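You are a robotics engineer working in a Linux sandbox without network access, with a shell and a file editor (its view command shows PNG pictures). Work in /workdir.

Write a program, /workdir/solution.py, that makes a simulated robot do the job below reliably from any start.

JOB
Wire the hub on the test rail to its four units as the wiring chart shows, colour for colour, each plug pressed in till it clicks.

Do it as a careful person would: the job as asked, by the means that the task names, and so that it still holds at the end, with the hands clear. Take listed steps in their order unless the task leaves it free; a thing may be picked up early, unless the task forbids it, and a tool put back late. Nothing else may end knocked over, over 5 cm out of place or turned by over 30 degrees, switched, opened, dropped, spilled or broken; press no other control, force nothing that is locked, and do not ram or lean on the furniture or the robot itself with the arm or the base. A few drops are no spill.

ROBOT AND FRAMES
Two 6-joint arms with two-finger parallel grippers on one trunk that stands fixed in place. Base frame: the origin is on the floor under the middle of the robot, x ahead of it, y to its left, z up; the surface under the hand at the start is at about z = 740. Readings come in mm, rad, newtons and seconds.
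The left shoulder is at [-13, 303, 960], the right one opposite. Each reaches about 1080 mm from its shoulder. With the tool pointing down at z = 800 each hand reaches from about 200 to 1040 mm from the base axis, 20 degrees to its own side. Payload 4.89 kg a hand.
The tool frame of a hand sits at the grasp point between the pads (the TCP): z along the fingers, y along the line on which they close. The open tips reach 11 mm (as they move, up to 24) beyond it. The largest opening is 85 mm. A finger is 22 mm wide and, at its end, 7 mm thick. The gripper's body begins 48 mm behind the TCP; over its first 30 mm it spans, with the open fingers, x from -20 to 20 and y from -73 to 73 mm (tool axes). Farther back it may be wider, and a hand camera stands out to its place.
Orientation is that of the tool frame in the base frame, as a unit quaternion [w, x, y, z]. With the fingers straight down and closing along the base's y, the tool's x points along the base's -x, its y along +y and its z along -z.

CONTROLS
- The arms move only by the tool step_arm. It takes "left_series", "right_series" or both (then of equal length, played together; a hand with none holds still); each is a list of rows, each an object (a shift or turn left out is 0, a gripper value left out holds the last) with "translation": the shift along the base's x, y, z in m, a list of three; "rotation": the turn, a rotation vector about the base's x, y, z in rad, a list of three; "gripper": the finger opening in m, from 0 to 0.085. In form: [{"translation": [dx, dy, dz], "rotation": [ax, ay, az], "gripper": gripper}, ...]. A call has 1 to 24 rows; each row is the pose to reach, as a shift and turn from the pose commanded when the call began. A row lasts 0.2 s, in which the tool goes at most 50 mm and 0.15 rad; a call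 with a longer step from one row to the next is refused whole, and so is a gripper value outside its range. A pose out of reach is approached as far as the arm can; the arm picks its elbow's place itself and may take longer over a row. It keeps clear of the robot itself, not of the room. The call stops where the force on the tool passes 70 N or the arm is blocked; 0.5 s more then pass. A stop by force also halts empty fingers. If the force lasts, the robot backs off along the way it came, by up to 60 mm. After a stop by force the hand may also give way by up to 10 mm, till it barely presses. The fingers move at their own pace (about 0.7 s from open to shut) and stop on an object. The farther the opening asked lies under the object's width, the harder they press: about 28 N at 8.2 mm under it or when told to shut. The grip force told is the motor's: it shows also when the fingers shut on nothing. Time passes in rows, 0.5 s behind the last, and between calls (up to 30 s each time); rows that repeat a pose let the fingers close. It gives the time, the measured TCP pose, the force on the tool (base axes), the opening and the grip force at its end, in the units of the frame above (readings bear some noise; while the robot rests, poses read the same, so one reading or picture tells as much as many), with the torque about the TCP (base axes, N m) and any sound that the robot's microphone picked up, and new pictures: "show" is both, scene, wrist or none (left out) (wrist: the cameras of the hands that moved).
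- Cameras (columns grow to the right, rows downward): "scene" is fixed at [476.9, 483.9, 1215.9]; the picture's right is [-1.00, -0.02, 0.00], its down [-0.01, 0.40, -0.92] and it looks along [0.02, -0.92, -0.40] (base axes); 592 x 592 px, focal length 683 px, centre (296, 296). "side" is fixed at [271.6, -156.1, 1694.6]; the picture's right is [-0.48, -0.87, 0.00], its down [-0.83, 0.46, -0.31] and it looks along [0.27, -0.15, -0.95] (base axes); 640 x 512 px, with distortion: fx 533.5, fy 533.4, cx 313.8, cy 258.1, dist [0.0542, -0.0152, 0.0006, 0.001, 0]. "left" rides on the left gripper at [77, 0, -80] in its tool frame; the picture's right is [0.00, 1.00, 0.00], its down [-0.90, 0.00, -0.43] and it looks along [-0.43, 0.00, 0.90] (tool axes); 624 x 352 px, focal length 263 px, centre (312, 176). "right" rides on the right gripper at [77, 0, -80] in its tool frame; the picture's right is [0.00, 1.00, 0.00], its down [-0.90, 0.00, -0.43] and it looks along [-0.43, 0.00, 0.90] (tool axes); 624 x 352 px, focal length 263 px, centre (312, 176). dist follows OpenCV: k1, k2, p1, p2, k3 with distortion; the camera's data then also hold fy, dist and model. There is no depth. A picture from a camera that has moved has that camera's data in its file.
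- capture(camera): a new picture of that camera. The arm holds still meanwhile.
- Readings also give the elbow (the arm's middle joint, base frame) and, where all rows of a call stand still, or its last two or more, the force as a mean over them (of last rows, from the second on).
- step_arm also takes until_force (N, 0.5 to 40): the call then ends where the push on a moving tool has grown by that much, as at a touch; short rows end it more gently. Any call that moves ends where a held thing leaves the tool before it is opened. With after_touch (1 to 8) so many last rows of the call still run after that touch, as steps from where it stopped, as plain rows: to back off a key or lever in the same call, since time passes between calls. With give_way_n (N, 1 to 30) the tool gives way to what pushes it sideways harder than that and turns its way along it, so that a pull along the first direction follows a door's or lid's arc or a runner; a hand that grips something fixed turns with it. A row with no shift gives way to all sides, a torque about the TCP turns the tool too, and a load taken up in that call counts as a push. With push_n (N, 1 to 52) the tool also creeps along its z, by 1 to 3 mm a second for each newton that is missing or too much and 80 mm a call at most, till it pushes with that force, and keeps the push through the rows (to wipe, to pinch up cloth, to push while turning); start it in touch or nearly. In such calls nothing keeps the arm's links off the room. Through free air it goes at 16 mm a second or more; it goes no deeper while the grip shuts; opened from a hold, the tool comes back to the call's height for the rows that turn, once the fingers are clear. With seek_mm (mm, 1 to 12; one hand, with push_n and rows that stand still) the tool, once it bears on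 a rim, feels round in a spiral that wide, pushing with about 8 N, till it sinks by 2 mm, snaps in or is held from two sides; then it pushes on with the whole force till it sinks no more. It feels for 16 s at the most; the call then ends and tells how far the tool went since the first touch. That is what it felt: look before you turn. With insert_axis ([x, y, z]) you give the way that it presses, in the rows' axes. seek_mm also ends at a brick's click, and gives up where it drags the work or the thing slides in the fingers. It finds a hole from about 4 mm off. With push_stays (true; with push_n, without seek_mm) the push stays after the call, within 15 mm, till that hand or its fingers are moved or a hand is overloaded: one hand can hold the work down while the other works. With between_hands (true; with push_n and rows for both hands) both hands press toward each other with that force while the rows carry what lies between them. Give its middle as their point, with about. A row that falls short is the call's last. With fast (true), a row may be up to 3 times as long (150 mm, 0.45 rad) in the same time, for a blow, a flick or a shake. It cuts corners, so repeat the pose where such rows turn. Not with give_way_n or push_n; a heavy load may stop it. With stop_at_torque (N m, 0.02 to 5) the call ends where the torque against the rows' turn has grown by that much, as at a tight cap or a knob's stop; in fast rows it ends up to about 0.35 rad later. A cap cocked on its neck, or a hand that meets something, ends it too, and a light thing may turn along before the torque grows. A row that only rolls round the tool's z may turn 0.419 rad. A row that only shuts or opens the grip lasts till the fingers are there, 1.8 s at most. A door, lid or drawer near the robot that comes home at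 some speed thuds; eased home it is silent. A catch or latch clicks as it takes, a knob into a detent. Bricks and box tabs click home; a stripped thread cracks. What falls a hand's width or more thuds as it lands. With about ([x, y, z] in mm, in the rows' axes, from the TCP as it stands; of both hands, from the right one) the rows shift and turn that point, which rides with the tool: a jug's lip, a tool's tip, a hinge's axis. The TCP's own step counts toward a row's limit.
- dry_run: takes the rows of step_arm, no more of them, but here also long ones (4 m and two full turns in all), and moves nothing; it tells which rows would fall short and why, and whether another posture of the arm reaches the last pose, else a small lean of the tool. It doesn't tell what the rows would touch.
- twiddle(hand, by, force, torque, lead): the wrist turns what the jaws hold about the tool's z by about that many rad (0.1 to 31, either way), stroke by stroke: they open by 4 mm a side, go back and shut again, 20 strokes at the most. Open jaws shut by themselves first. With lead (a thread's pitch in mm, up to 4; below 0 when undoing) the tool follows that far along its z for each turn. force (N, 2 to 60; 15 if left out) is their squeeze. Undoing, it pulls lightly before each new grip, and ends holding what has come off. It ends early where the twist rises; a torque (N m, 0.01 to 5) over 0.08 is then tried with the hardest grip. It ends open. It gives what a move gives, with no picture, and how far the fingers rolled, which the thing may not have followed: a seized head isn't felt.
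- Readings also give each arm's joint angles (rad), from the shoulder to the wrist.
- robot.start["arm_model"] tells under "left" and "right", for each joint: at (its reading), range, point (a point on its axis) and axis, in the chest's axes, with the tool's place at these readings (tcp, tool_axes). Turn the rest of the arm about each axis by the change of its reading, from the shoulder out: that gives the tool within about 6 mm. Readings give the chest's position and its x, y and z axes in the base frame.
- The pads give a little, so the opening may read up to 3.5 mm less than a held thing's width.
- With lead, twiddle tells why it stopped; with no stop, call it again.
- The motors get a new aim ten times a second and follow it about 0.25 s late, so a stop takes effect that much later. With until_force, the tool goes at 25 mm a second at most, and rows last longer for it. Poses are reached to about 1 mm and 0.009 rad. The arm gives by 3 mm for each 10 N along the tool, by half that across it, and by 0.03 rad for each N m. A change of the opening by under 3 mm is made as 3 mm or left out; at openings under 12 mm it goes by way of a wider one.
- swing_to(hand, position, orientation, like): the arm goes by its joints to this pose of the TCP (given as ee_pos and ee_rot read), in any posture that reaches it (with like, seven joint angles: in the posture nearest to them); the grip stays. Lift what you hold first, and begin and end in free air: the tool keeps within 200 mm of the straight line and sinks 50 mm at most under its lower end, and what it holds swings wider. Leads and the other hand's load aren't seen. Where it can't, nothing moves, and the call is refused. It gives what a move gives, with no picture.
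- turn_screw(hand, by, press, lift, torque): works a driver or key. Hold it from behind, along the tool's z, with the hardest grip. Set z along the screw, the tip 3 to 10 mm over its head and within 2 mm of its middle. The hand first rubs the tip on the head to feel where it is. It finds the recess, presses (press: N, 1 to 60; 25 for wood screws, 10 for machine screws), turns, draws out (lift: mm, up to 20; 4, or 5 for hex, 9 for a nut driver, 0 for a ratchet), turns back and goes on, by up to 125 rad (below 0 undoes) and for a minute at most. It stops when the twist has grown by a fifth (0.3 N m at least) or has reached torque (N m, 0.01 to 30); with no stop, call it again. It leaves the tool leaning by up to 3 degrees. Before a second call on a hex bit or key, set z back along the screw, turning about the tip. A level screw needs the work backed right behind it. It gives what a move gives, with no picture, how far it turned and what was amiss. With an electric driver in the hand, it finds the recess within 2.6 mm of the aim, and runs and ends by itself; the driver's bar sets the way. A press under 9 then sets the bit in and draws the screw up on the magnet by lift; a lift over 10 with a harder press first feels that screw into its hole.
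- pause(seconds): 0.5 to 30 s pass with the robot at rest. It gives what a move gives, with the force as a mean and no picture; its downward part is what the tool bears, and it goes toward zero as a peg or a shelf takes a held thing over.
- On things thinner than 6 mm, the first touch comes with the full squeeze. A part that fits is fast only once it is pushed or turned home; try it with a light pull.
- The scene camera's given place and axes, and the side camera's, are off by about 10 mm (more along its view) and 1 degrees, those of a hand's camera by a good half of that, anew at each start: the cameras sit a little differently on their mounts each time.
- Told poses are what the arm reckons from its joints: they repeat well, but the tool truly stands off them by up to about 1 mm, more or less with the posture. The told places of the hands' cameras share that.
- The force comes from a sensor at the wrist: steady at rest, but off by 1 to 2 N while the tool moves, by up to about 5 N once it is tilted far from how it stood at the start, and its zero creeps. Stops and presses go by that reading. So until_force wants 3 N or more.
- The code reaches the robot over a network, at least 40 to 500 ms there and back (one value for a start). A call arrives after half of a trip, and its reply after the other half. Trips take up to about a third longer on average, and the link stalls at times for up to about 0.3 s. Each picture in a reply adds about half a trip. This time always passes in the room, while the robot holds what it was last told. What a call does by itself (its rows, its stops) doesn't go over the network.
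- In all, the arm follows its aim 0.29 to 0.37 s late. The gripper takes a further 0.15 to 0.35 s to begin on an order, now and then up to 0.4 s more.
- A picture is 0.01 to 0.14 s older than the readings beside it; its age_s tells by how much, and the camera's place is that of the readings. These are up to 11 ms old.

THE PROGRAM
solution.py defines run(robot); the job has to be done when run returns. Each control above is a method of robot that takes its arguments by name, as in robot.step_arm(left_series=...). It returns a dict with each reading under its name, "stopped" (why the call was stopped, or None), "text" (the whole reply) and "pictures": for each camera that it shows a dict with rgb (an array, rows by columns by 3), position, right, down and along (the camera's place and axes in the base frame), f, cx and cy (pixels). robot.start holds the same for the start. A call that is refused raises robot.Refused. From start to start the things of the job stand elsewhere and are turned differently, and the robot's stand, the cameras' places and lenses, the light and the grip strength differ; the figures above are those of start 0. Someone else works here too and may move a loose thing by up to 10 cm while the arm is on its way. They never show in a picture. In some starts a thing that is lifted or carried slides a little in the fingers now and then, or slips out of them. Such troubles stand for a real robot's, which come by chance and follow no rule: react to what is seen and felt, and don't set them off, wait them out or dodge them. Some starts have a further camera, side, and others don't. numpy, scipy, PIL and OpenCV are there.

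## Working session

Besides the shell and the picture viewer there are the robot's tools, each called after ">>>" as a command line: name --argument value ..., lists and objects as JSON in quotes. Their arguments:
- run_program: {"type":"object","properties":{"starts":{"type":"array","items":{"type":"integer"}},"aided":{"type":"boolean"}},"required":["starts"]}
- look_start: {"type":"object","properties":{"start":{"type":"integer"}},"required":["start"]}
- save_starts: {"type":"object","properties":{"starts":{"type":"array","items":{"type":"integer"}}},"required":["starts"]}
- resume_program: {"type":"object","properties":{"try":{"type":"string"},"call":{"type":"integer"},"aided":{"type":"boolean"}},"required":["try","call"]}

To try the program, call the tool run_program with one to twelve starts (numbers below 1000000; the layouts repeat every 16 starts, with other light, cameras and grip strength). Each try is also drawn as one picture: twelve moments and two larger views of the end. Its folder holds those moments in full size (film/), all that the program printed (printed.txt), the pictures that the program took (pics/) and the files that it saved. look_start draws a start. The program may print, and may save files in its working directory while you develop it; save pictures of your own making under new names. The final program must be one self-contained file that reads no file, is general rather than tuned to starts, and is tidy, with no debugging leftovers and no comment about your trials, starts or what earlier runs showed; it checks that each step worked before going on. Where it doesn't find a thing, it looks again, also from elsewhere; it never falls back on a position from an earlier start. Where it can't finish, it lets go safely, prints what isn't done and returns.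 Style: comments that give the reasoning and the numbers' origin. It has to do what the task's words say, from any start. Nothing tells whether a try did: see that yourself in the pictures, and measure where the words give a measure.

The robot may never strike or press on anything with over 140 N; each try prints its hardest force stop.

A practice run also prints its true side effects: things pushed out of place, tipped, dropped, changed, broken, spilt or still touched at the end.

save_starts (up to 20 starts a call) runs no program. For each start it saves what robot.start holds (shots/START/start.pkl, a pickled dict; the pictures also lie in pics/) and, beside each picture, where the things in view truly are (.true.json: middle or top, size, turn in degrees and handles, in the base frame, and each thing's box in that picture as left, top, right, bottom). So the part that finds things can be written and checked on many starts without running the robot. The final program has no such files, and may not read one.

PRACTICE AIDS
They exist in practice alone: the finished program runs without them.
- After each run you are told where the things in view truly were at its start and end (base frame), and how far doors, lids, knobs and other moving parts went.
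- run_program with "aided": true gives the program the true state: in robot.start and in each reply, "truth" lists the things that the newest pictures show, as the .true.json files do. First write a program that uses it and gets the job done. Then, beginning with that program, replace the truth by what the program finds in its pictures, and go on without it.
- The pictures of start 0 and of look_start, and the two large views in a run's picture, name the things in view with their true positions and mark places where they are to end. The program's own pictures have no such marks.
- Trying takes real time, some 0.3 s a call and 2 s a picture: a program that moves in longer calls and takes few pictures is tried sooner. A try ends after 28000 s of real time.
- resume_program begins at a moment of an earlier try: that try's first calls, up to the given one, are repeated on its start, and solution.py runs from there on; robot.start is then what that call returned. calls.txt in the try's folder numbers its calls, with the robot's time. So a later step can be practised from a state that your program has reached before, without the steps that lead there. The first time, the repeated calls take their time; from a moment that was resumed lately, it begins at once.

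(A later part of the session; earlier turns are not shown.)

View /workdir/v/a.png

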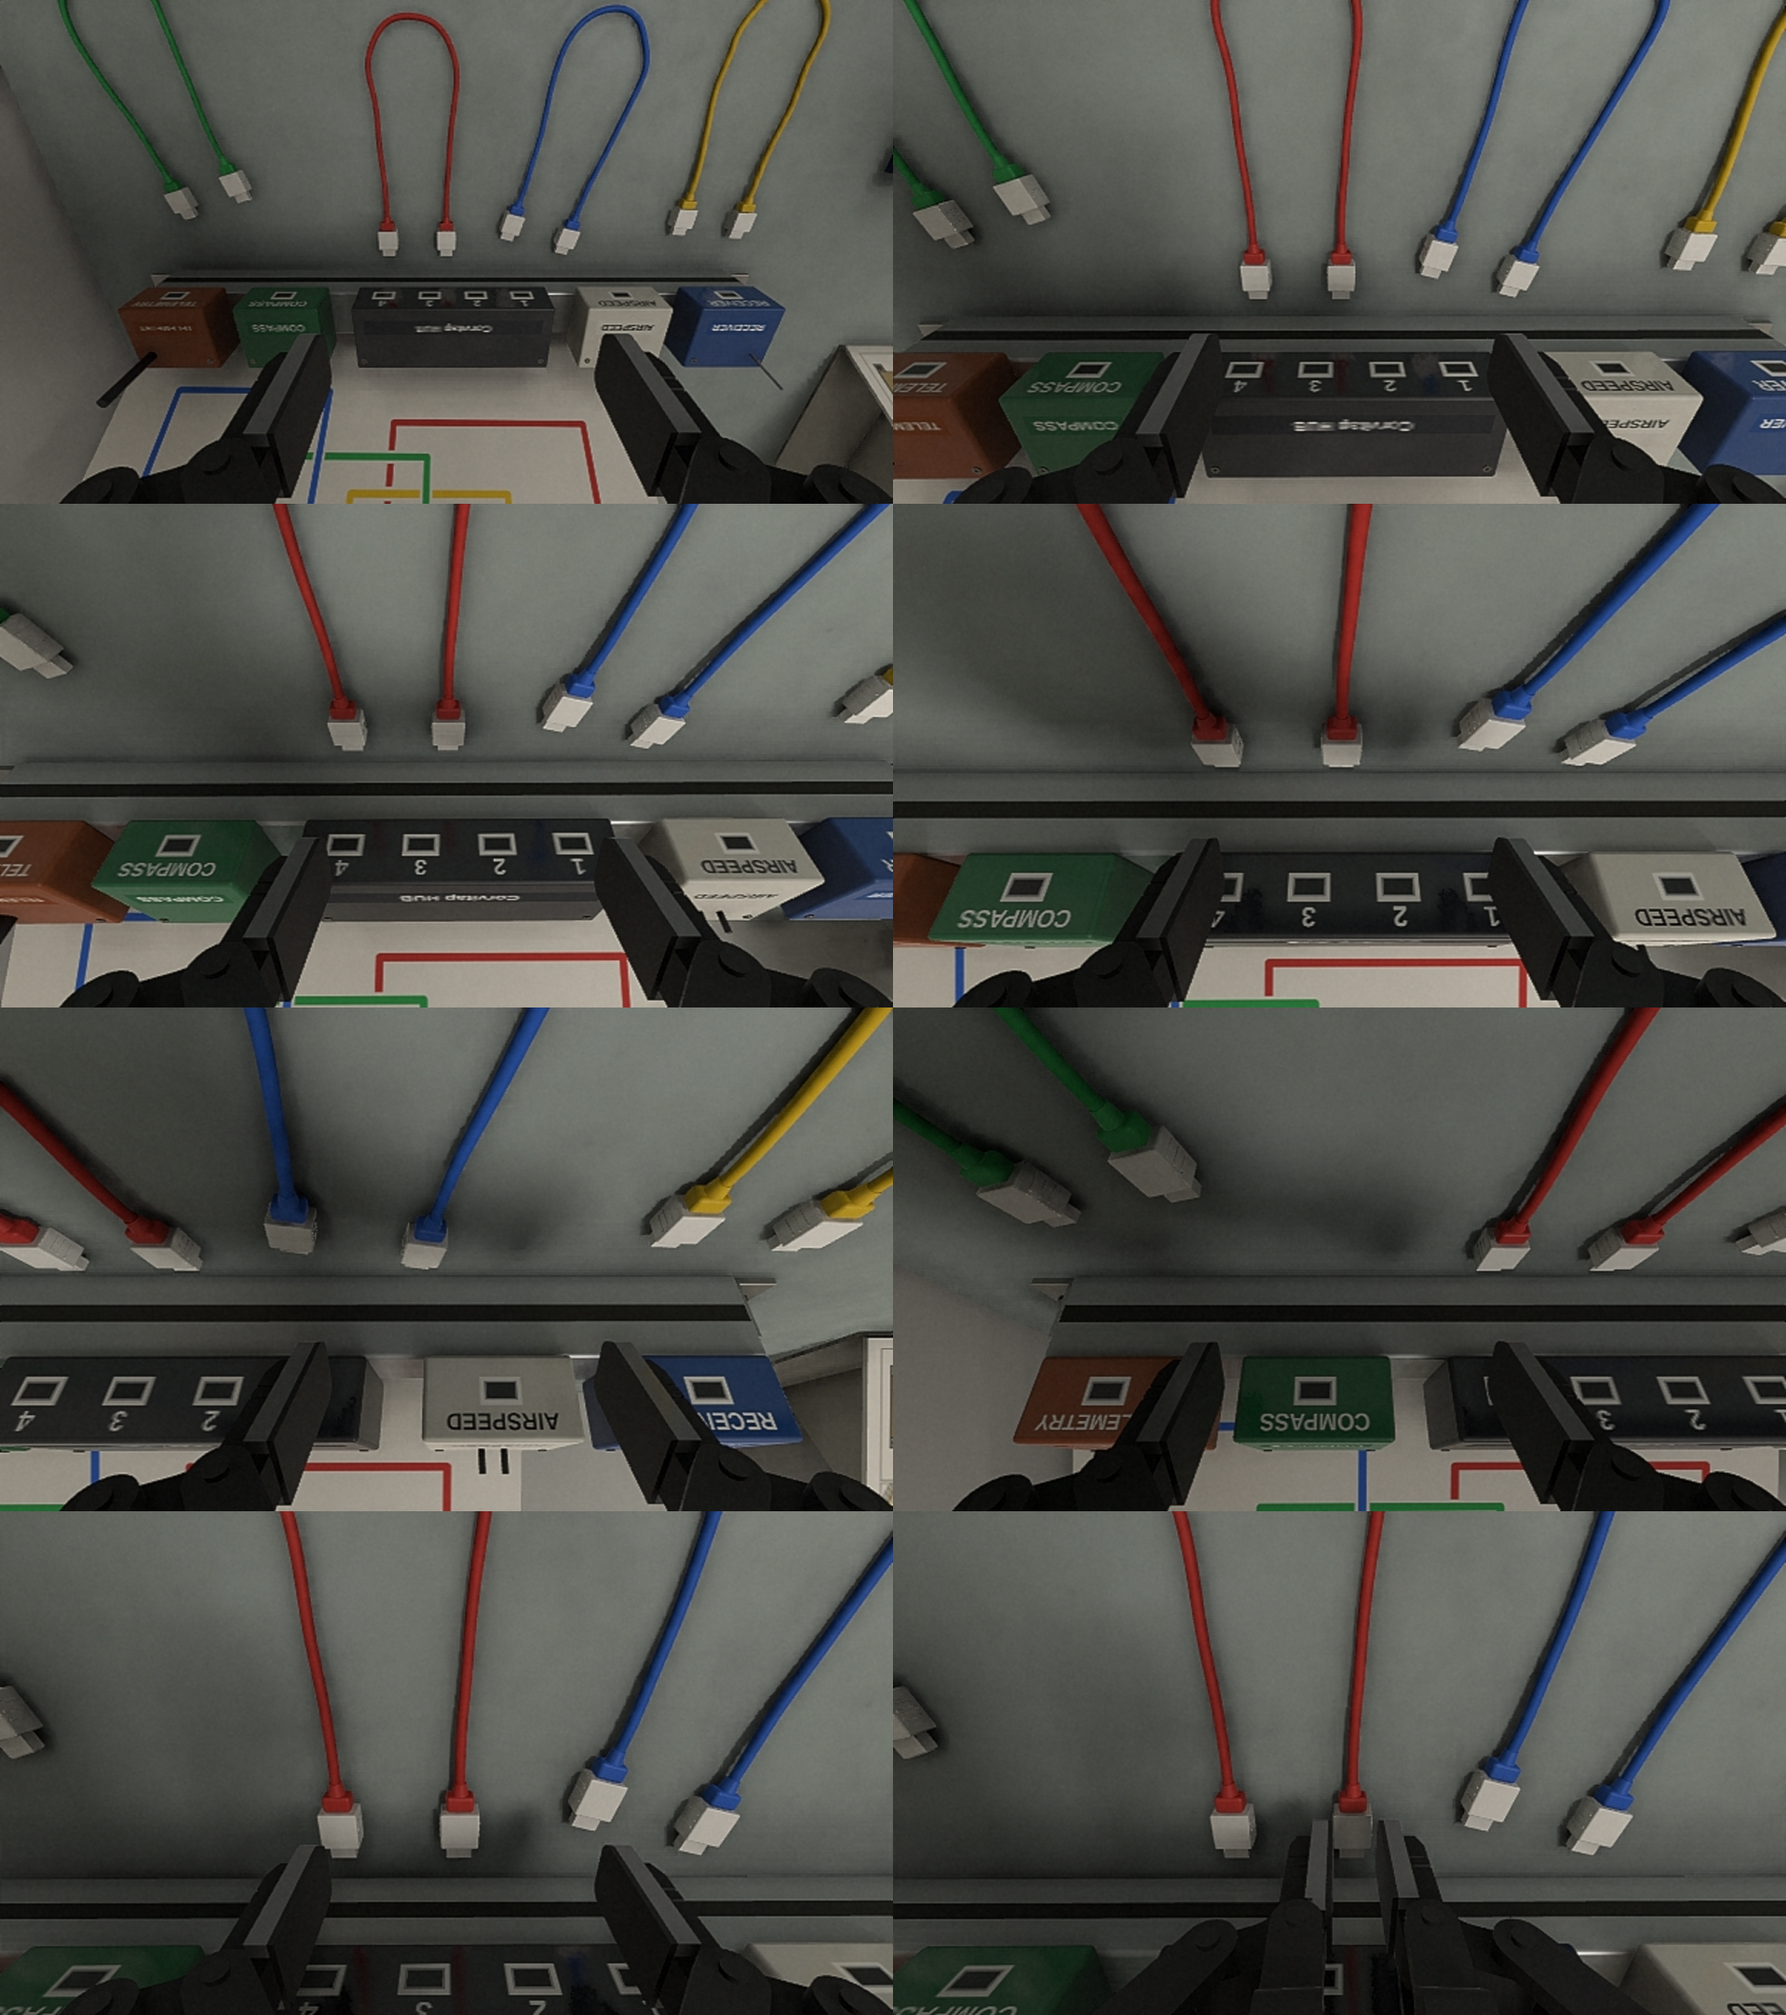

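```bash
cd /workdir; cat > common.py <<'EOF'
import numpy as np, pickle, cv2
from scipy.spatial.transform import Rotation as Rot
def qR(q): return Rot.from_quat([q[1],q[2],q[3],q[0]]).as_matrix()
DOWN=np.diag([-1.,1,-1])
def pose(yaw=0,pitch=0):
    return Rot.from_euler('z',yaw,degrees=True).as_matrix()@Rot.from_euler('y',-pitch,degrees=True).as_matrix()@DOWN
class Arm:
    def __init__(s,robot,h):
        s.robot=robot;s.h=h;s.p=np.array(robot.start[h+'_ee_pos']);s.R=qR(robot.start[h+'_ee_rot']);s.log=[]
    def go(s,p=None,R=None,grip=None,hold=2,step=40,**kw):
        p=s.p if p is None else np.array(p,float);R=s.R if R is None else R
        d=p-s.p;w=Rot.from_matrix(R@s.R.T).as_rotvec()
        n=int(max(1,np.ceil(np.linalg.norm(d)/step),np.ceil(np.linalg.norm(w)/.12)))
        rows=[{'translation':list(d*min(i+1,n)/n/1000),'rotation':list(w*min(i+1,n)/n)} for i in range(n+hold)]
        if grip is not None:
            for r in rows:r['gripper']=grip/1000
        r=s.robot.step_arm(**{s.h+'_series':rows},**kw)
        s.p=p;s.R=R
        if r['stopped']: s.p=np.array(r[s.h+'_ee_pos']);s.R=qR(r[s.h+'_ee_rot'])
        h=s.h
        print(len(s.log),r['time_s'],r[h+'_ee_pos'],r[h+'_ee_rot'],'F',r[h+'_ft_force'],'T',r[h+'_torque'],'w',r[h+'_grip_width'],r[h+'_gripper_force'],r['stopped'],{k:v for k,v in r.items() if not k.startswith(('left','right','chest','time','text','pic','truth','stopped'))})
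        s.log.append(r)
        return r
EOF
cat common.py > solution.py; cat >> solution.py <<'EOF'
def run(robot):
    L=Arm(robot,'left');A=Arm(robot,'right')
    L.go([450,250,1100])
    A.go([600,-270,900])
    for p,yaw,pitch in [([640,-160,830],0,20),([640,-380,830],0,20),([660,-300,800],20,20),([660,-240,800],-20,20),([665,-180,780],0,10),([665,-400,780],0,10),([630,-440,765],0,-10),([640,-90,765],0,-10)]:
        A.go([(A.p[0]+p[0])/2,(A.p[1]+p[1])/2,830])
        A.go(p,pose(yaw,pitch),show='wrist')
    A.go([600,-40,830])
    A.go([646,-34,800],pose(-90,0),show='wrist')
    A.go([646,-40,785],pose(-90,0),show='wrist')
    A.go([620,-274,830],pose(0,0),grip=30)
    A.go([656,-274,770],show='wrist')
    A.go([656,-274,750],step=2,until_force=4,show='wrist')
    pickle.dump(A.log,open('out.pkl','wb'))
EOF
```

```text
(no output)
```

>>> run_program --starts '[0]' --aided true

```text
start 0: the program crashed; ended at 47 s after 24 calls; force stops 2, the hardest at 96 N; side effects: none; picture: runs/003_start0/film.png
truly, at the start (base frame, mm): red signal lead middle [569.0, -298.0, 743.0]; red lead plug middle [663.0, -274.0, 745.0], turned -90.0 degrees; red lead plug middle [663.0, -322.0, 745.0], turned -90.0 degrees; yellow signal lead middle [551.0, -53.0, 743.0]; yellow lead plug middle [646.0, -34.0, 745.0], turned -93.0 degrees; yellow lead plug middle [644.0, -82.0, 745.0], turned -93.0 degrees; green signal lead middle [533.0, -487.0, 743.0]; green lead plug middle [616.0, -438.0, 745.0], turned -73.0 degrees; green lead plug middle [629.0, -484.0, 745.0], turned -73.0 degrees; blue signal lead middle [564.0, -174.0, 743.0]; blue lead plug middle [661.0, -174.0, 745.0], turned -105.0 degrees; blue lead plug middle [648.0, -221.0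, 745.0], turned -105.0 degrees; tail servo middle [587.0, 78.0, 762.0], turned 0.0 degrees; tail servo middle [587.0, 130.0, 762.0], turned 0.0 degrees; servo arm middle [487.0, 181.0, 759.0], turned -90.0 degrees; thumb nut middle [487.0, 235.0, 764.0], turned -90.0 degrees
truly, at the end (base frame, mm): red signal lead middle [569.0, -298.0, 743.0]; red lead plug middle [663.0, -274.0, 745.0], turned -90.0 degrees; red lead plug middle [663.0, -322.0, 745.0], turned -90.0 degrees; yellow signal lead middle [551.0, -53.0, 743.0]; yellow lead plug middle [646.0, -34.0, 745.0], turned -93.0 degrees; yellow lead plug middle [644.0, -82.0, 745.0], turned -93.0 degrees; green signal lead middle [533.0, -487.0, 743.0]; green lead plug middle [616.0, -438.0, 745.0], turned -73.0 degrees; green lead plug middle [629.0, -484.0, 745.0], turned -73.0 degrees; blue signal lead middle [564.0, -174.0, 743.0]; blue lead plug middle [661.0, -174.0, 745.0], turned -105.0 degrees; blue lead plug middle [648.0, -221.0, 745.0], turned -105.0 degrees; tail servo middle [587.0, 78.0, 762.0], turned 0.0 degrees; tail servo middle [587.0, 130.0, 762.0], turned 0.0 degrees; wiring chart middle [845.0, -331.0, 873.0], turned -91.0 degrees; thumb nut middle [487.0, 235.0, 764.0], turned -90.0 degrees
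5] T [0.01, -0.03, 0.0] w 85.2 0.1 None {}
11 26.4 [664.7, -290.2, 830.3] [0.088, 0.002, 0.996, 0.001] F [-0.6, 0.4, 0.1] T [-0.08, -0.07, -0.02] w 85.2 0.1 None {}
12 28.4 [664.6, -400.7, 780.1] [0.088, 0.002, 0.996, 0.001] F [-0.2, 0.4, 0.4] T [-0.07, 0.01, 0.0] w 85.2 0.1 None {}
13 30.0 [647.3, -420.2, 830.3] [0.088, 0.002, 0.996, 0.001] F [-0.2, 0.4, 0.1] T [-0.05, -0.01, -0.02] w 85.2 0.0 None {}
14 31.8 [629.6, -440.0, 765.1] [-0.087, 0.002, 0.996, 0.0] F [0.2, -0.2, -0.5] T [0.04, 0.05, 0.01] w 85.2 0.1 None {}
15 34.0 [635.3, -264.6, 830.0] [-0.087, 0.002, 0.996, 0.0] F [0.0, -0.9, -0.5] T [0.13, 0.0, -0.01] w 85.2 0.0 None {}
16 36.2 [639.7, -90.1, 765.0] [-0.087, 0.002, 0.996, 0.0] F [0.0, -0.8, -0.3] T [0.14, -0.01, -0.01] w 85.2 0.0 None {}
17 38.0 [599.7, -40.2, 830.2] [-0.087, 0.002, 0.996, 0.0] F [0.0, -0.4, -0.3] T [0.06, 0.01, -0.03] w 85.2 0.1 None {}
18 42.0 [642.0, -25.0, 802.9] [0.0, 0.698, 0.716, 0.007] F [-12.4, 22.8, 4.0] T [0.02, -0.49, 0.93] w 84.0 0.0 None {}
19 43.5 [644.5, -25.5, 798.5] [0.014, 0.691, 0.722, 0.022] F [-11.2, 36.1, 22.7] T [-0.25, -1.42, 1.42] w 86.0 0.1 None {}
20 44.7 [642.3, -68.8, 793.1] [0.004, 0.611, 0.792, -0.001] F [-0.5, -1.1, 0.3] T [0.16, -0.03, -0.01] w 47.2 0.0 stopped in row 3 (right hand): the force on the tool passed its limit at 93 N (the readings are from after the stop); the commanded pose is now the measured one {'stops so far': '1, the hardest at 93 N'}
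21 46.6 [645.3, -120.1, 796.9] [0.01, 0.583, 0.812, 0.03] F [-4.2, 3.0, 1.8] T [-0.06, -0.08, 0.11] w 84.0 0.0 stopped in row 5 (right hand): the force on the tool passed its limit at 96 N (the readings are from after the stop); the commanded pose is now the measured one {'stops so far': '2, the hardest at 96 N'}
Traceback (most recent call last):
  File "solution.py", line 36, in run
    A.go([656,-274,750],step=2,until_force=4,show='wrist')
    ~~~~^^^^^^^^^^^^^^^^^^^^^^^^^^^^^^^^^^^^^^^^^^^^^^^^^^
  File "solution.py", line 17, in go
    r=s.robot.step_arm(**{s.h+'_series':rows},**kw)
Refused: the rows must be a list of 1 to 24 entries
```

```bash
cd /workdir; ls runs/003_start0/pics | grep png | tr '\n' ' '; python3 -c "
import numpy as np,cv2,glob
fs=sorted(glob.glob('runs/003_start0/pics/*right.png'))[1:]
ims=[cv2.imread(f) for f in fs]
for im,f in zip(ims,fs): cv2.putText(im,f[-13:-10],(5,25),0,0.8,(255,255,0),2)
while len(ims)%3: ims.append(ims[0]*0)
cv2.imwrite('v/a.png',np.vstack([np.hstack(ims[i*3:i*3+3]) for i in range(len(ims)//3)]))
"
```

```text
000_left.png 000_right.png 000_scene.png 000_side.png 005_right.png 008_right.png 010_right.png 013_right.png 016_right.png 018_right.png 021_right.png 024_right.png 026_right.png 028_right.png 030_right.png 
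```

View /workdir/v/a.png

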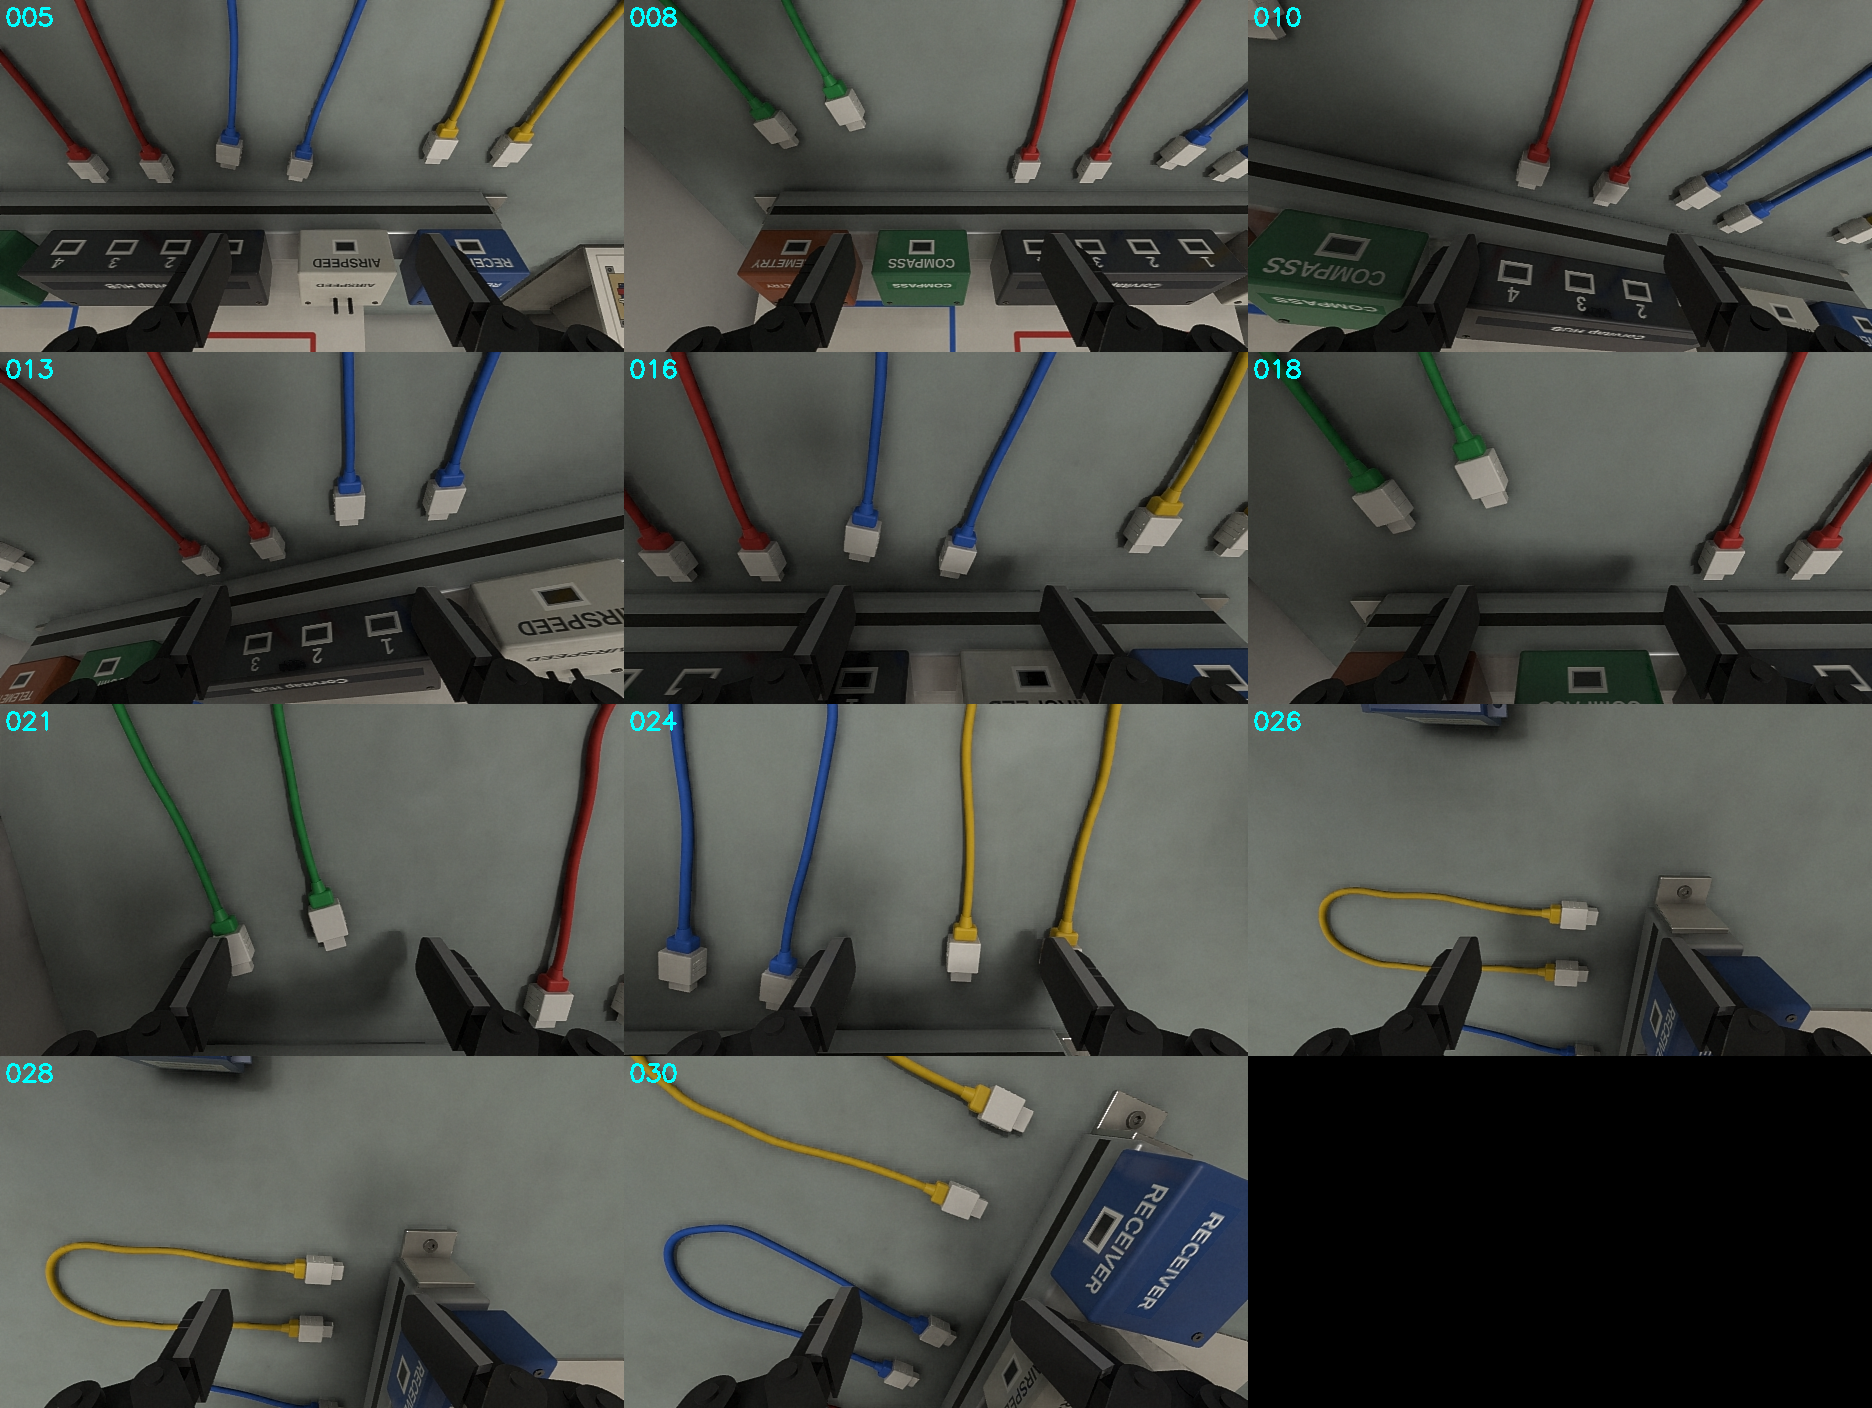

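```bash
cd /workdir; python3 -c "
import numpy as np,cv2,glob
def c(n,x,y,w=80,h=80,k=6):
    im=cv2.imread(f'runs/003_start0/pics/{n:03d}_right.png')[y-h//2:y+h//2,x-w//2:x+w//2]
    im=np.clip(im*1.4,0,255).astype(np.uint8)
    return cv2.resize(im,None,fx=k,fy=k,interpolation=cv2.INTER_CUBIC)
a=np.hstack([c(21,325,210),c(24,340,245),c(30,372,52)])
b=np.hstack([c(18,230,115),c(16,528,170),c(26,325,212)])
d=np.hstack([c(10,95,245),c(13,560,245),c(10,330,290)])
cv2.imwrite('v/a.png',np.vstack([a,b,d]))
"; cat runs/003_start0/pics/021_right.json
```

```text
{"position": [567.3, -440.1, 857.8], "right": [0.0046, 1.0, -0.0], "down": [0.964, -0.0044, 0.266], "along": [0.266, -0.0013, -0.964], "f": 263.2, "cx": 312.0, "cy": 176.0, "age_s": 0.041}
```

View /workdir/v/a.png

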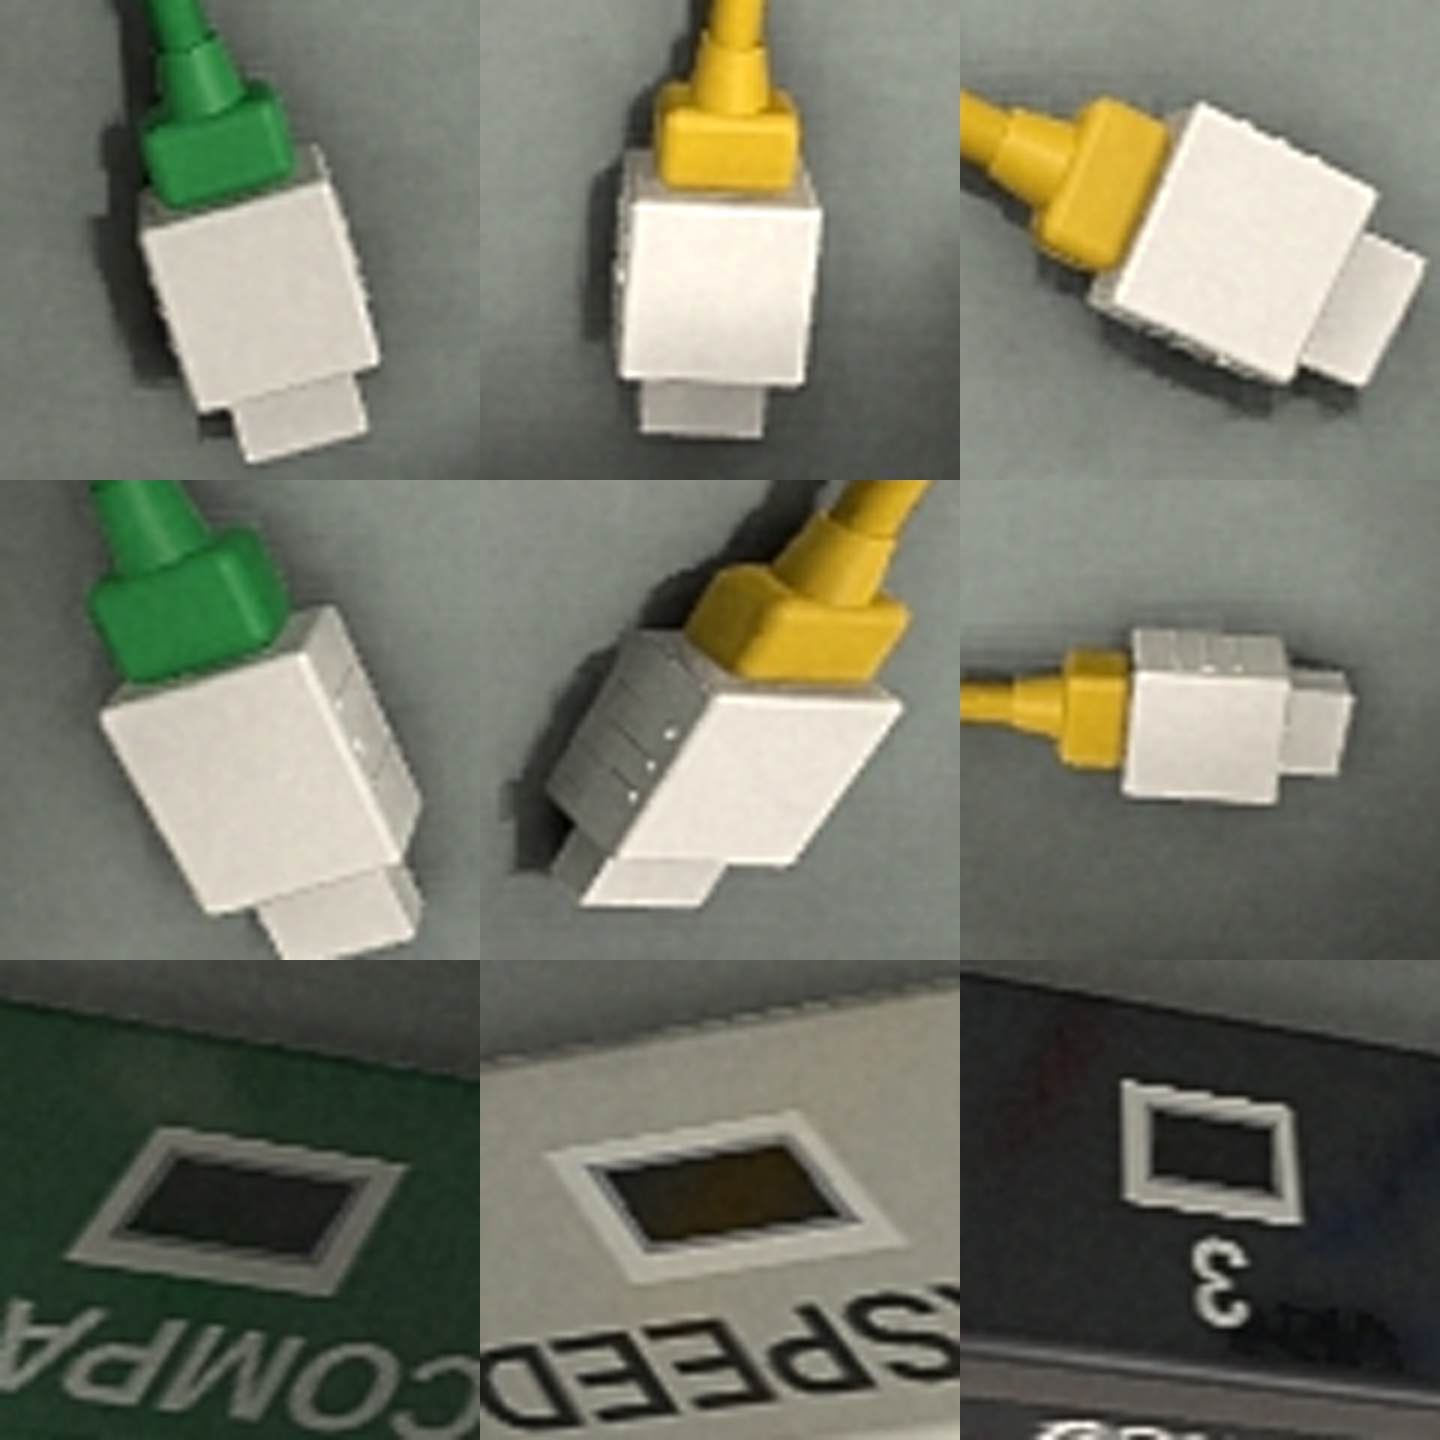

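```bash
cd /workdir; cat > lib0.py <<'EOF'
import numpy as np, cv2, json, glob
from scipy.spatial.transform import Rotation as Rot
from scipy.optimize import least_squares
class Cam:
    def __init__(s,d,rgb=None):
        s.p=np.array(d['position'],float);M=np.array([d['right'],d['down'],d['along']],float).T
        u,_,vt=np.linalg.svd(M);s.R=u@vt;s.f=d['f'];s.c=np.array([d['cx'],d['cy']]);s.rgb=d.get('rgb',rgb)
    def corr(s,e):
        import copy
        c=copy.copy(s);c.p=s.p+s.R@e[:3];c.R=s.R@Rot.from_rotvec(e[3:6]).as_matrix();return c
    def proj(s,P):
        q=(np.asarray(P,float)-s.p)@s.R
        return q[...,:2]/q[...,2:]*s.f+s.c-0.5
    def ray(s,uv):
        uv=np.asarray(uv,float);d=np.concatenate([(uv+0.5-s.c)/s.f,np.ones(uv.shape[:-1]+(1,))],-1)
        return d@s.R.T
    def onz(s,uv,z):
        d=s.ray(uv);return s.p+d*((z-s.p[2])/d[...,2:])
def load(f):
    return Cam(json.load(open(f[:-4]+'.json')),cv2.imread(f)[...,::-1].copy())
def tri(obs):
    A=np.zeros((3,3));b=np.zeros(3)
    for c,uv in obs:
        d=c.ray(uv);d/=np.linalg.norm(d);M=np.eye(3)-np.outer(d,d);A+=M;b+=M@c.p
    return np.linalg.solve(A,b)
EOF
python3 -c "
from lib0 import *
L=lambda n:load(f'runs/003_start0/pics/{n:03d}_right.png')
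a,b=L(5),L(8)
P=tri([(a,(176,247)),(b,(518,247))]);print(P)
for c,uv in [(a,(68,247)),(a,(122,247)),(a,(176,247)),(b,(570,247)),(a,(345,246)),(a,(469,246)),(b,(172,247)),(b,(298,247))]:
    print(c.onz(uv,P[2]))
for n in (5,8,10,13): 
    c=L(n); print(c.p)
"

```

```text
[ 692.19952798 -248.13265115  793.73767923]
[ 692.43764874 -317.82916401  793.73767923]
[ 692.43080447 -283.019788    793.73767923]
[ 692.42396408 -248.23010394  793.73767923]
[ 691.9874741  -214.95993462  793.73767923]
[ 691.14302221 -139.5912703   793.73767923]
[691.12825255 -60.34154015 793.73767923]
[ 691.89405483 -470.28125251  793.73767923]
[ 691.92365641 -389.37807951  793.73767923]
[ 539.5 -160.8  879.7]
[ 539.4 -380.5  879.6]
[ 564.3 -334.9  850.6]
[ 564.7 -206.3  850.5]
```

```bash
cd /workdir; cat > t1.py <<'EOF'
from lib0 import *
fs=sorted(glob.glob('runs/002_start0/pics/*right.png'))[1:]+sorted(glob.glob('runs/003_start0/pics/*right.png'))[1:7]
rows=[]
for f in fs:
    c=load(f)
    ys=np.arange(-20,-510,-1/3);zs=np.arange(815,778,-1/3)
    Y,Z=np.meshgrid(ys,zs);P=np.stack([Y*0+692,Y,Z],-1)
    uv=c.proj(P).astype(np.float32)
    rows.append(cv2.remap(c.rgb,uv[...,0],uv[...,1],cv2.INTER_CUBIC))
cv2.imwrite('v/a.png',np.clip(np.vstack(rows)[...,::-1]*1.5,0,255).astype(np.uint8))
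EOF
python3 t1.py
```

```text
(no output)
```

View /workdir/v/a.png

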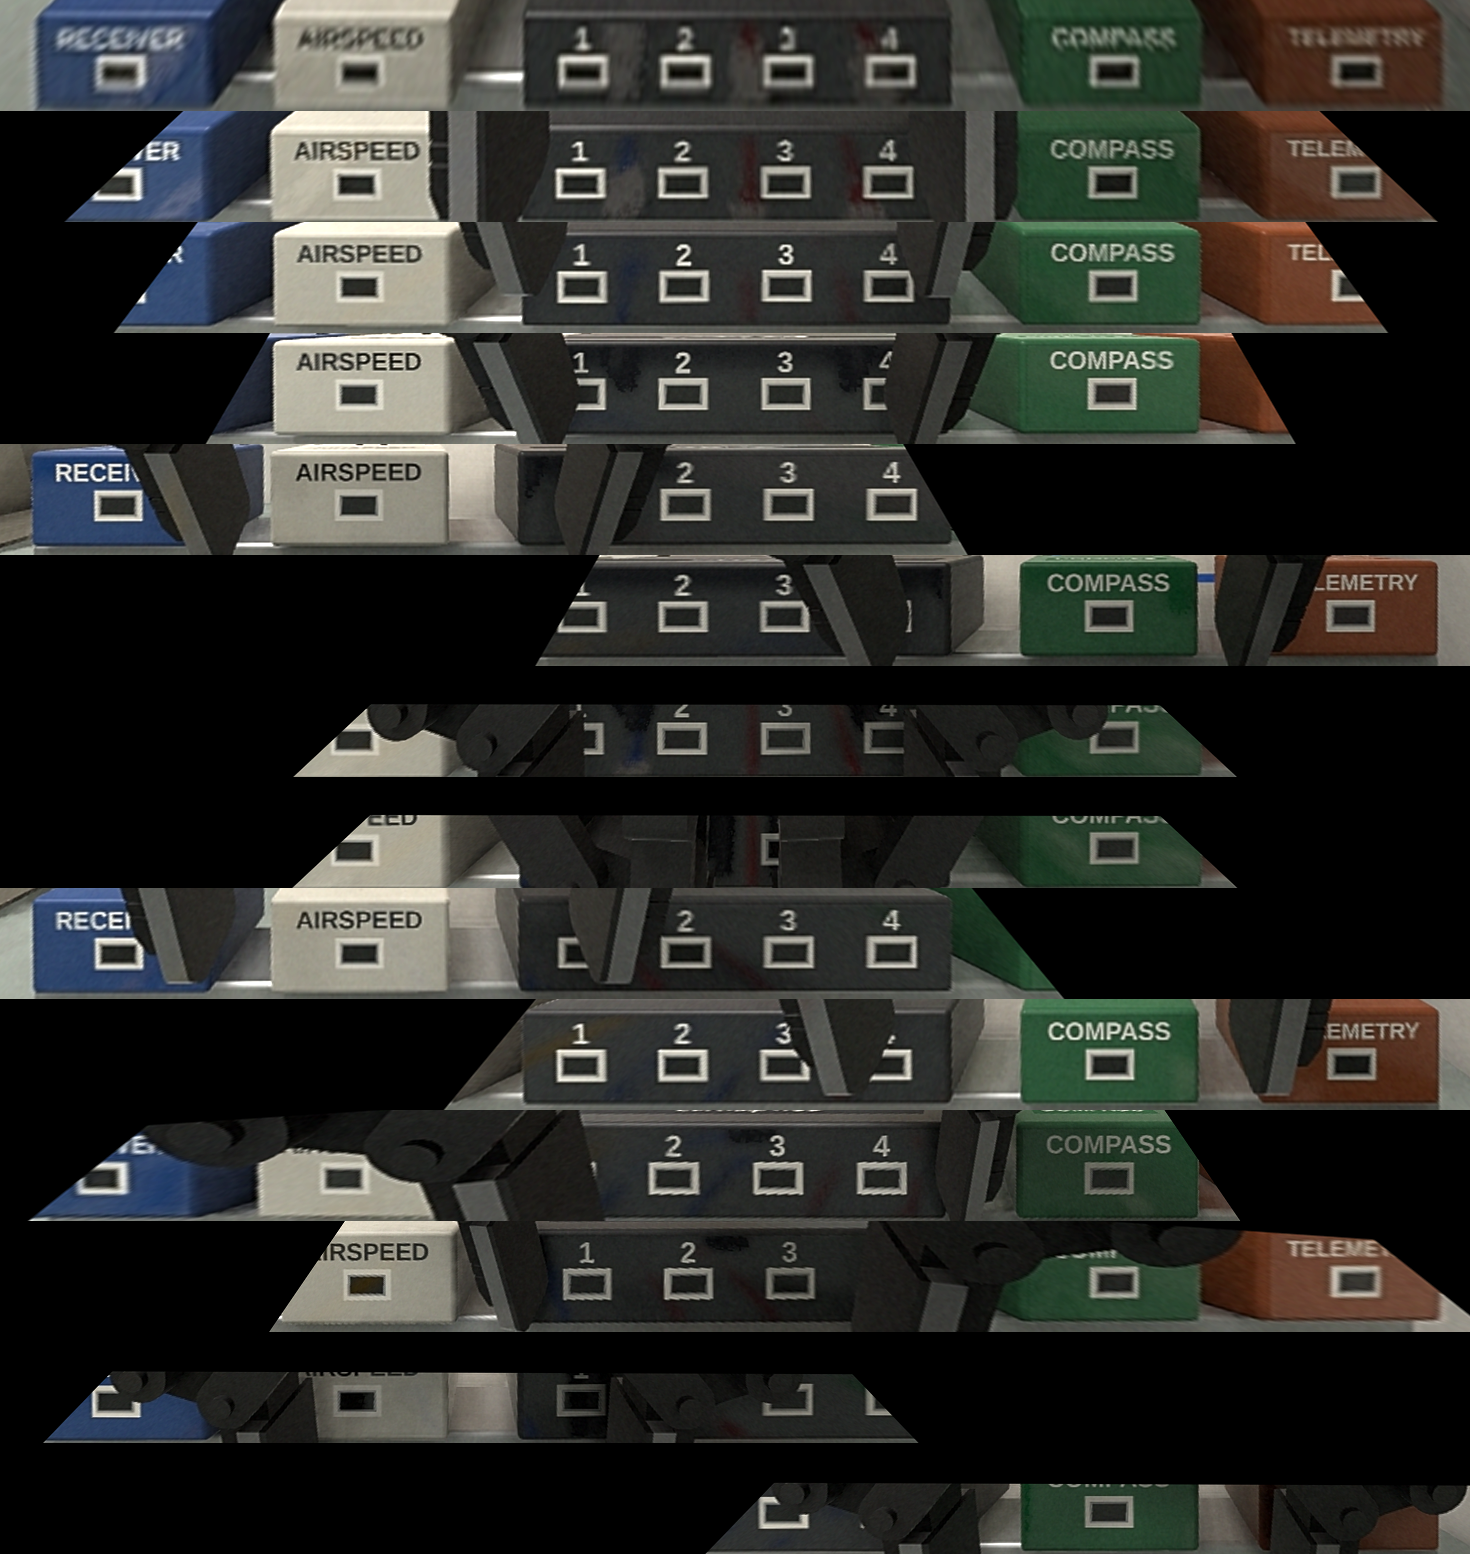

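```bash
cd /workdir; cat > t2.py <<'EOF'
from lib0 import *
fs=sorted(glob.glob('runs/002_start0/pics/*right.png'))[1:]+sorted(glob.glob('runs/003_start0/pics/*right.png'))[1:7]
cams=[load(f) for f in fs]
S=np.array([[692,y,791.] for y in (-60,-140,-214,-248,-283,-317,-390,-470)])
def patch(c,P,hw,hh,k=4):
    ys=-np.arange(-hw*k,hw*k+1)/k;zs=-np.arange(-hh*k,hh*k+1)/k
    Y,Z=np.meshgrid(ys,zs);Q=P+np.stack([Y*0,Y,Z],-1)
    uv=c.proj(Q).astype(np.float32)
    return cv2.remap(c.rgb.min(2).astype(np.float32),uv[...,0],uv[...,1],cv2.INTER_CUBIC)
k=4
ys=np.arange(-8*k,8*k+1)/k;zs=np.arange(-5.25*k,5.25*k+1)/k
Y,Z=np.meshgrid(ys,zs)
T=cv2.GaussianBlur(((abs(Y)>6.1)|(abs(Z)>3.6)).astype(np.float32),(0,0),1.5)
e=np.zeros(6)
for it in range(3):
    obs=[];ps=[]
    for i,c0 in enumerate(cams):
        c=c0.corr(e)
        for j,P in enumerate(S):
            r=6 if it==0 else 2
            m=cv2.matchTemplate(patch(c,P,8+r,5.25+r),T,cv2.TM_CCOEFF_NORMED)
            _,v,_,(x,y)=cv2.minMaxLoc(m)
            if v<.8 or x in(0,m.shape[1]-1) or y in (0,m.shape[0]-1):continue
            dx=.5*(m[y,x-1]-m[y,x+1])/(m[y,x-1]+m[y,x+1]-2*v);dy=.5*(m[y-1,x]-m[y+1,x])/(m[y-1,x]+m[y+1,x]-2*v)
            Q=P+[0,-((x+dx)/k-r),-((y+dy)/k-r)]
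            obs.append((i,j,c.proj(Q),v));ps.append(patch(c,Q,12,8))
    def res(x):
        SS=x[6:].reshape(-1,3)
        return np.concatenate([cams[i].corr(x[:6]).proj(SS[j])-uv for i,j,uv,v in obs]+[x[:3]/5*.2,x[3:6]/.01*.2])
    o=least_squares(res,np.r_[e,S.ravel()],loss='soft_l1',f_scale=.4)
    e=o.x[:6];S=o.x[6:].reshape(-1,3)
    print(len(obs),e.round(4),np.sqrt(np.mean(o.fun**2)))
print(S.round(2));print(np.diff(S[:,1]))
for i in range(len(cams)): print(i,[(j,*np.round(o.fun[2*n:2*n+2],1).tolist()) for n,(ii,j,_,_) in enumerate(obs) if ii==i])
P=np.mean([p/p.max() for p,o_ in zip(ps,obs) if 2<=o_[1]<=5],0)
print(P[32].round(2)[:49]);print(P[:,48].round(2))
np.save('e0.npy',e)
EOF
python3 t2.py
```

```text
51 [-6.1304e+00 -2.0310e+00 -4.0428e+00  5.6000e-03  5.4000e-03  4.0000e-04] 0.22173360504060766
51 [-6.0973e+00 -2.0354e+00 -4.0488e+00  5.6000e-03  5.3000e-03  4.0000e-04] 0.22455145180051556
51 [-6.0980e+00 -2.0382e+00 -4.0480e+00  5.6000e-03  5.3000e-03  4.0000e-04] 0.22434190751958585
[[ 686.52  -64.8   794.31]
 [ 686.45 -144.92  794.3 ]
 [ 686.24 -219.17  794.43]
 [ 686.39 -253.04  794.35]
 [ 686.35 -287.07  794.35]
 [ 686.42 -320.99  794.29]
 [ 686.4  -394.96  794.25]
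 [ 686.17 -474.59  794.32]]
[-80.1190036  -74.24998357 -33.87129682 -34.02888487 -33.92451228
 -73.96617808 -79.63330553]
0 [(1, 0.1, 0.2)]
1 [(1, -0.1, 0.0), (3, -0.3, -0.2), (4, -0.3, -0.3), (5, -0.3, -0.2), (6, -0.4, -0.0), (7, -0.4, -0.1)]
2 [(1, 0.3, 0.3), (2, 0.2, 0.5), (3, 0.2, 0.3), (4, 0.3, 0.1), (5, 0.2, 0.3), (6, 0.3, 0.3)]
3 [(1, 0.1, -0.0), (3, 0.0, -0.0), (4, -0.0, 0.0), (6, -0.3, 0.2)]
4 [(0, 0.0, -0.0), (1, -0.0, 0.1), (3, -0.2, 0.2), (4, -0.3, 0.3), (5, -0.1, 0.3)]
5 [(3, 0.0, -0.0), (4, -0.2, -0.0), (6, -0.3, -0.0), (7, -0.2, 0.2)]
6 [(3, -0.0, 0.2), (4, 0.0, 0.4)]
7 [(6, 0.1, 0.1)]
8 [(0, -0.0, 0.0), (1, 0.1, 0.1), (3, 0.1, -0.1), (4, 0.1, -0.1), (5, 0.4, -0.1)]
9 [(2, -0.1, 0.2), (3, -0.2, 0.2), (6, 0.0, -0.0), (7, 0.5, -0.0)]
10 [(1, -0.1, -0.1), (3, 0.0, -0.1), (4, 0.1, -0.1), (5, -0.1, -0.2), (6, -0.2, -0.3)]
11 [(1, 0.0, -0.6), (2, -0.2, -0.4), (3, 0.1, -0.5), (4, 0.1, -0.5), (6, 0.3, -0.3), (7, 0.2, -0.2)]
12 [(1, -0.4, 0.1)]
13 [(6, 0.5, -0.0)]
[0.17 0.17 0.17 0.17 0.17 0.17 0.17 0.17 0.17 0.17 0.16 0.15 0.16 0.18
 0.25 0.38 0.53 0.65 0.72 0.75 0.76 0.74 0.68 0.6  0.52 0.41 0.28 0.18
 0.13 0.13 0.13 0.14 0.15 0.15 0.15 0.15 0.15 0.15 0.15 0.15 0.15 0.15
 0.15 0.15 0.15 0.15 0.15 0.15 0.15]
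[0.72 0.79 0.72 0.52 0.29 0.16 0.14 0.14 0.13 0.14 0.25 0.51 0.74 0.81
 0.78 0.76 0.76 0.74 0.67 0.58 0.48 0.34 0.21 0.13 0.12 0.14 0.14 0.15
 0.15 0.15 0.15 0.15 0.15 0.15 0.15 0.15 0.15 0.15 0.15 0.14 0.12 0.1
 0.12 0.19 0.32 0.44 0.57 0.67 0.76 0.81 0.84 0.84 0.7  0.44 0.2  0.11
 0.13 0.15 0.17 0.18 0.18 0.18 0.18 0.18 0.19]
```

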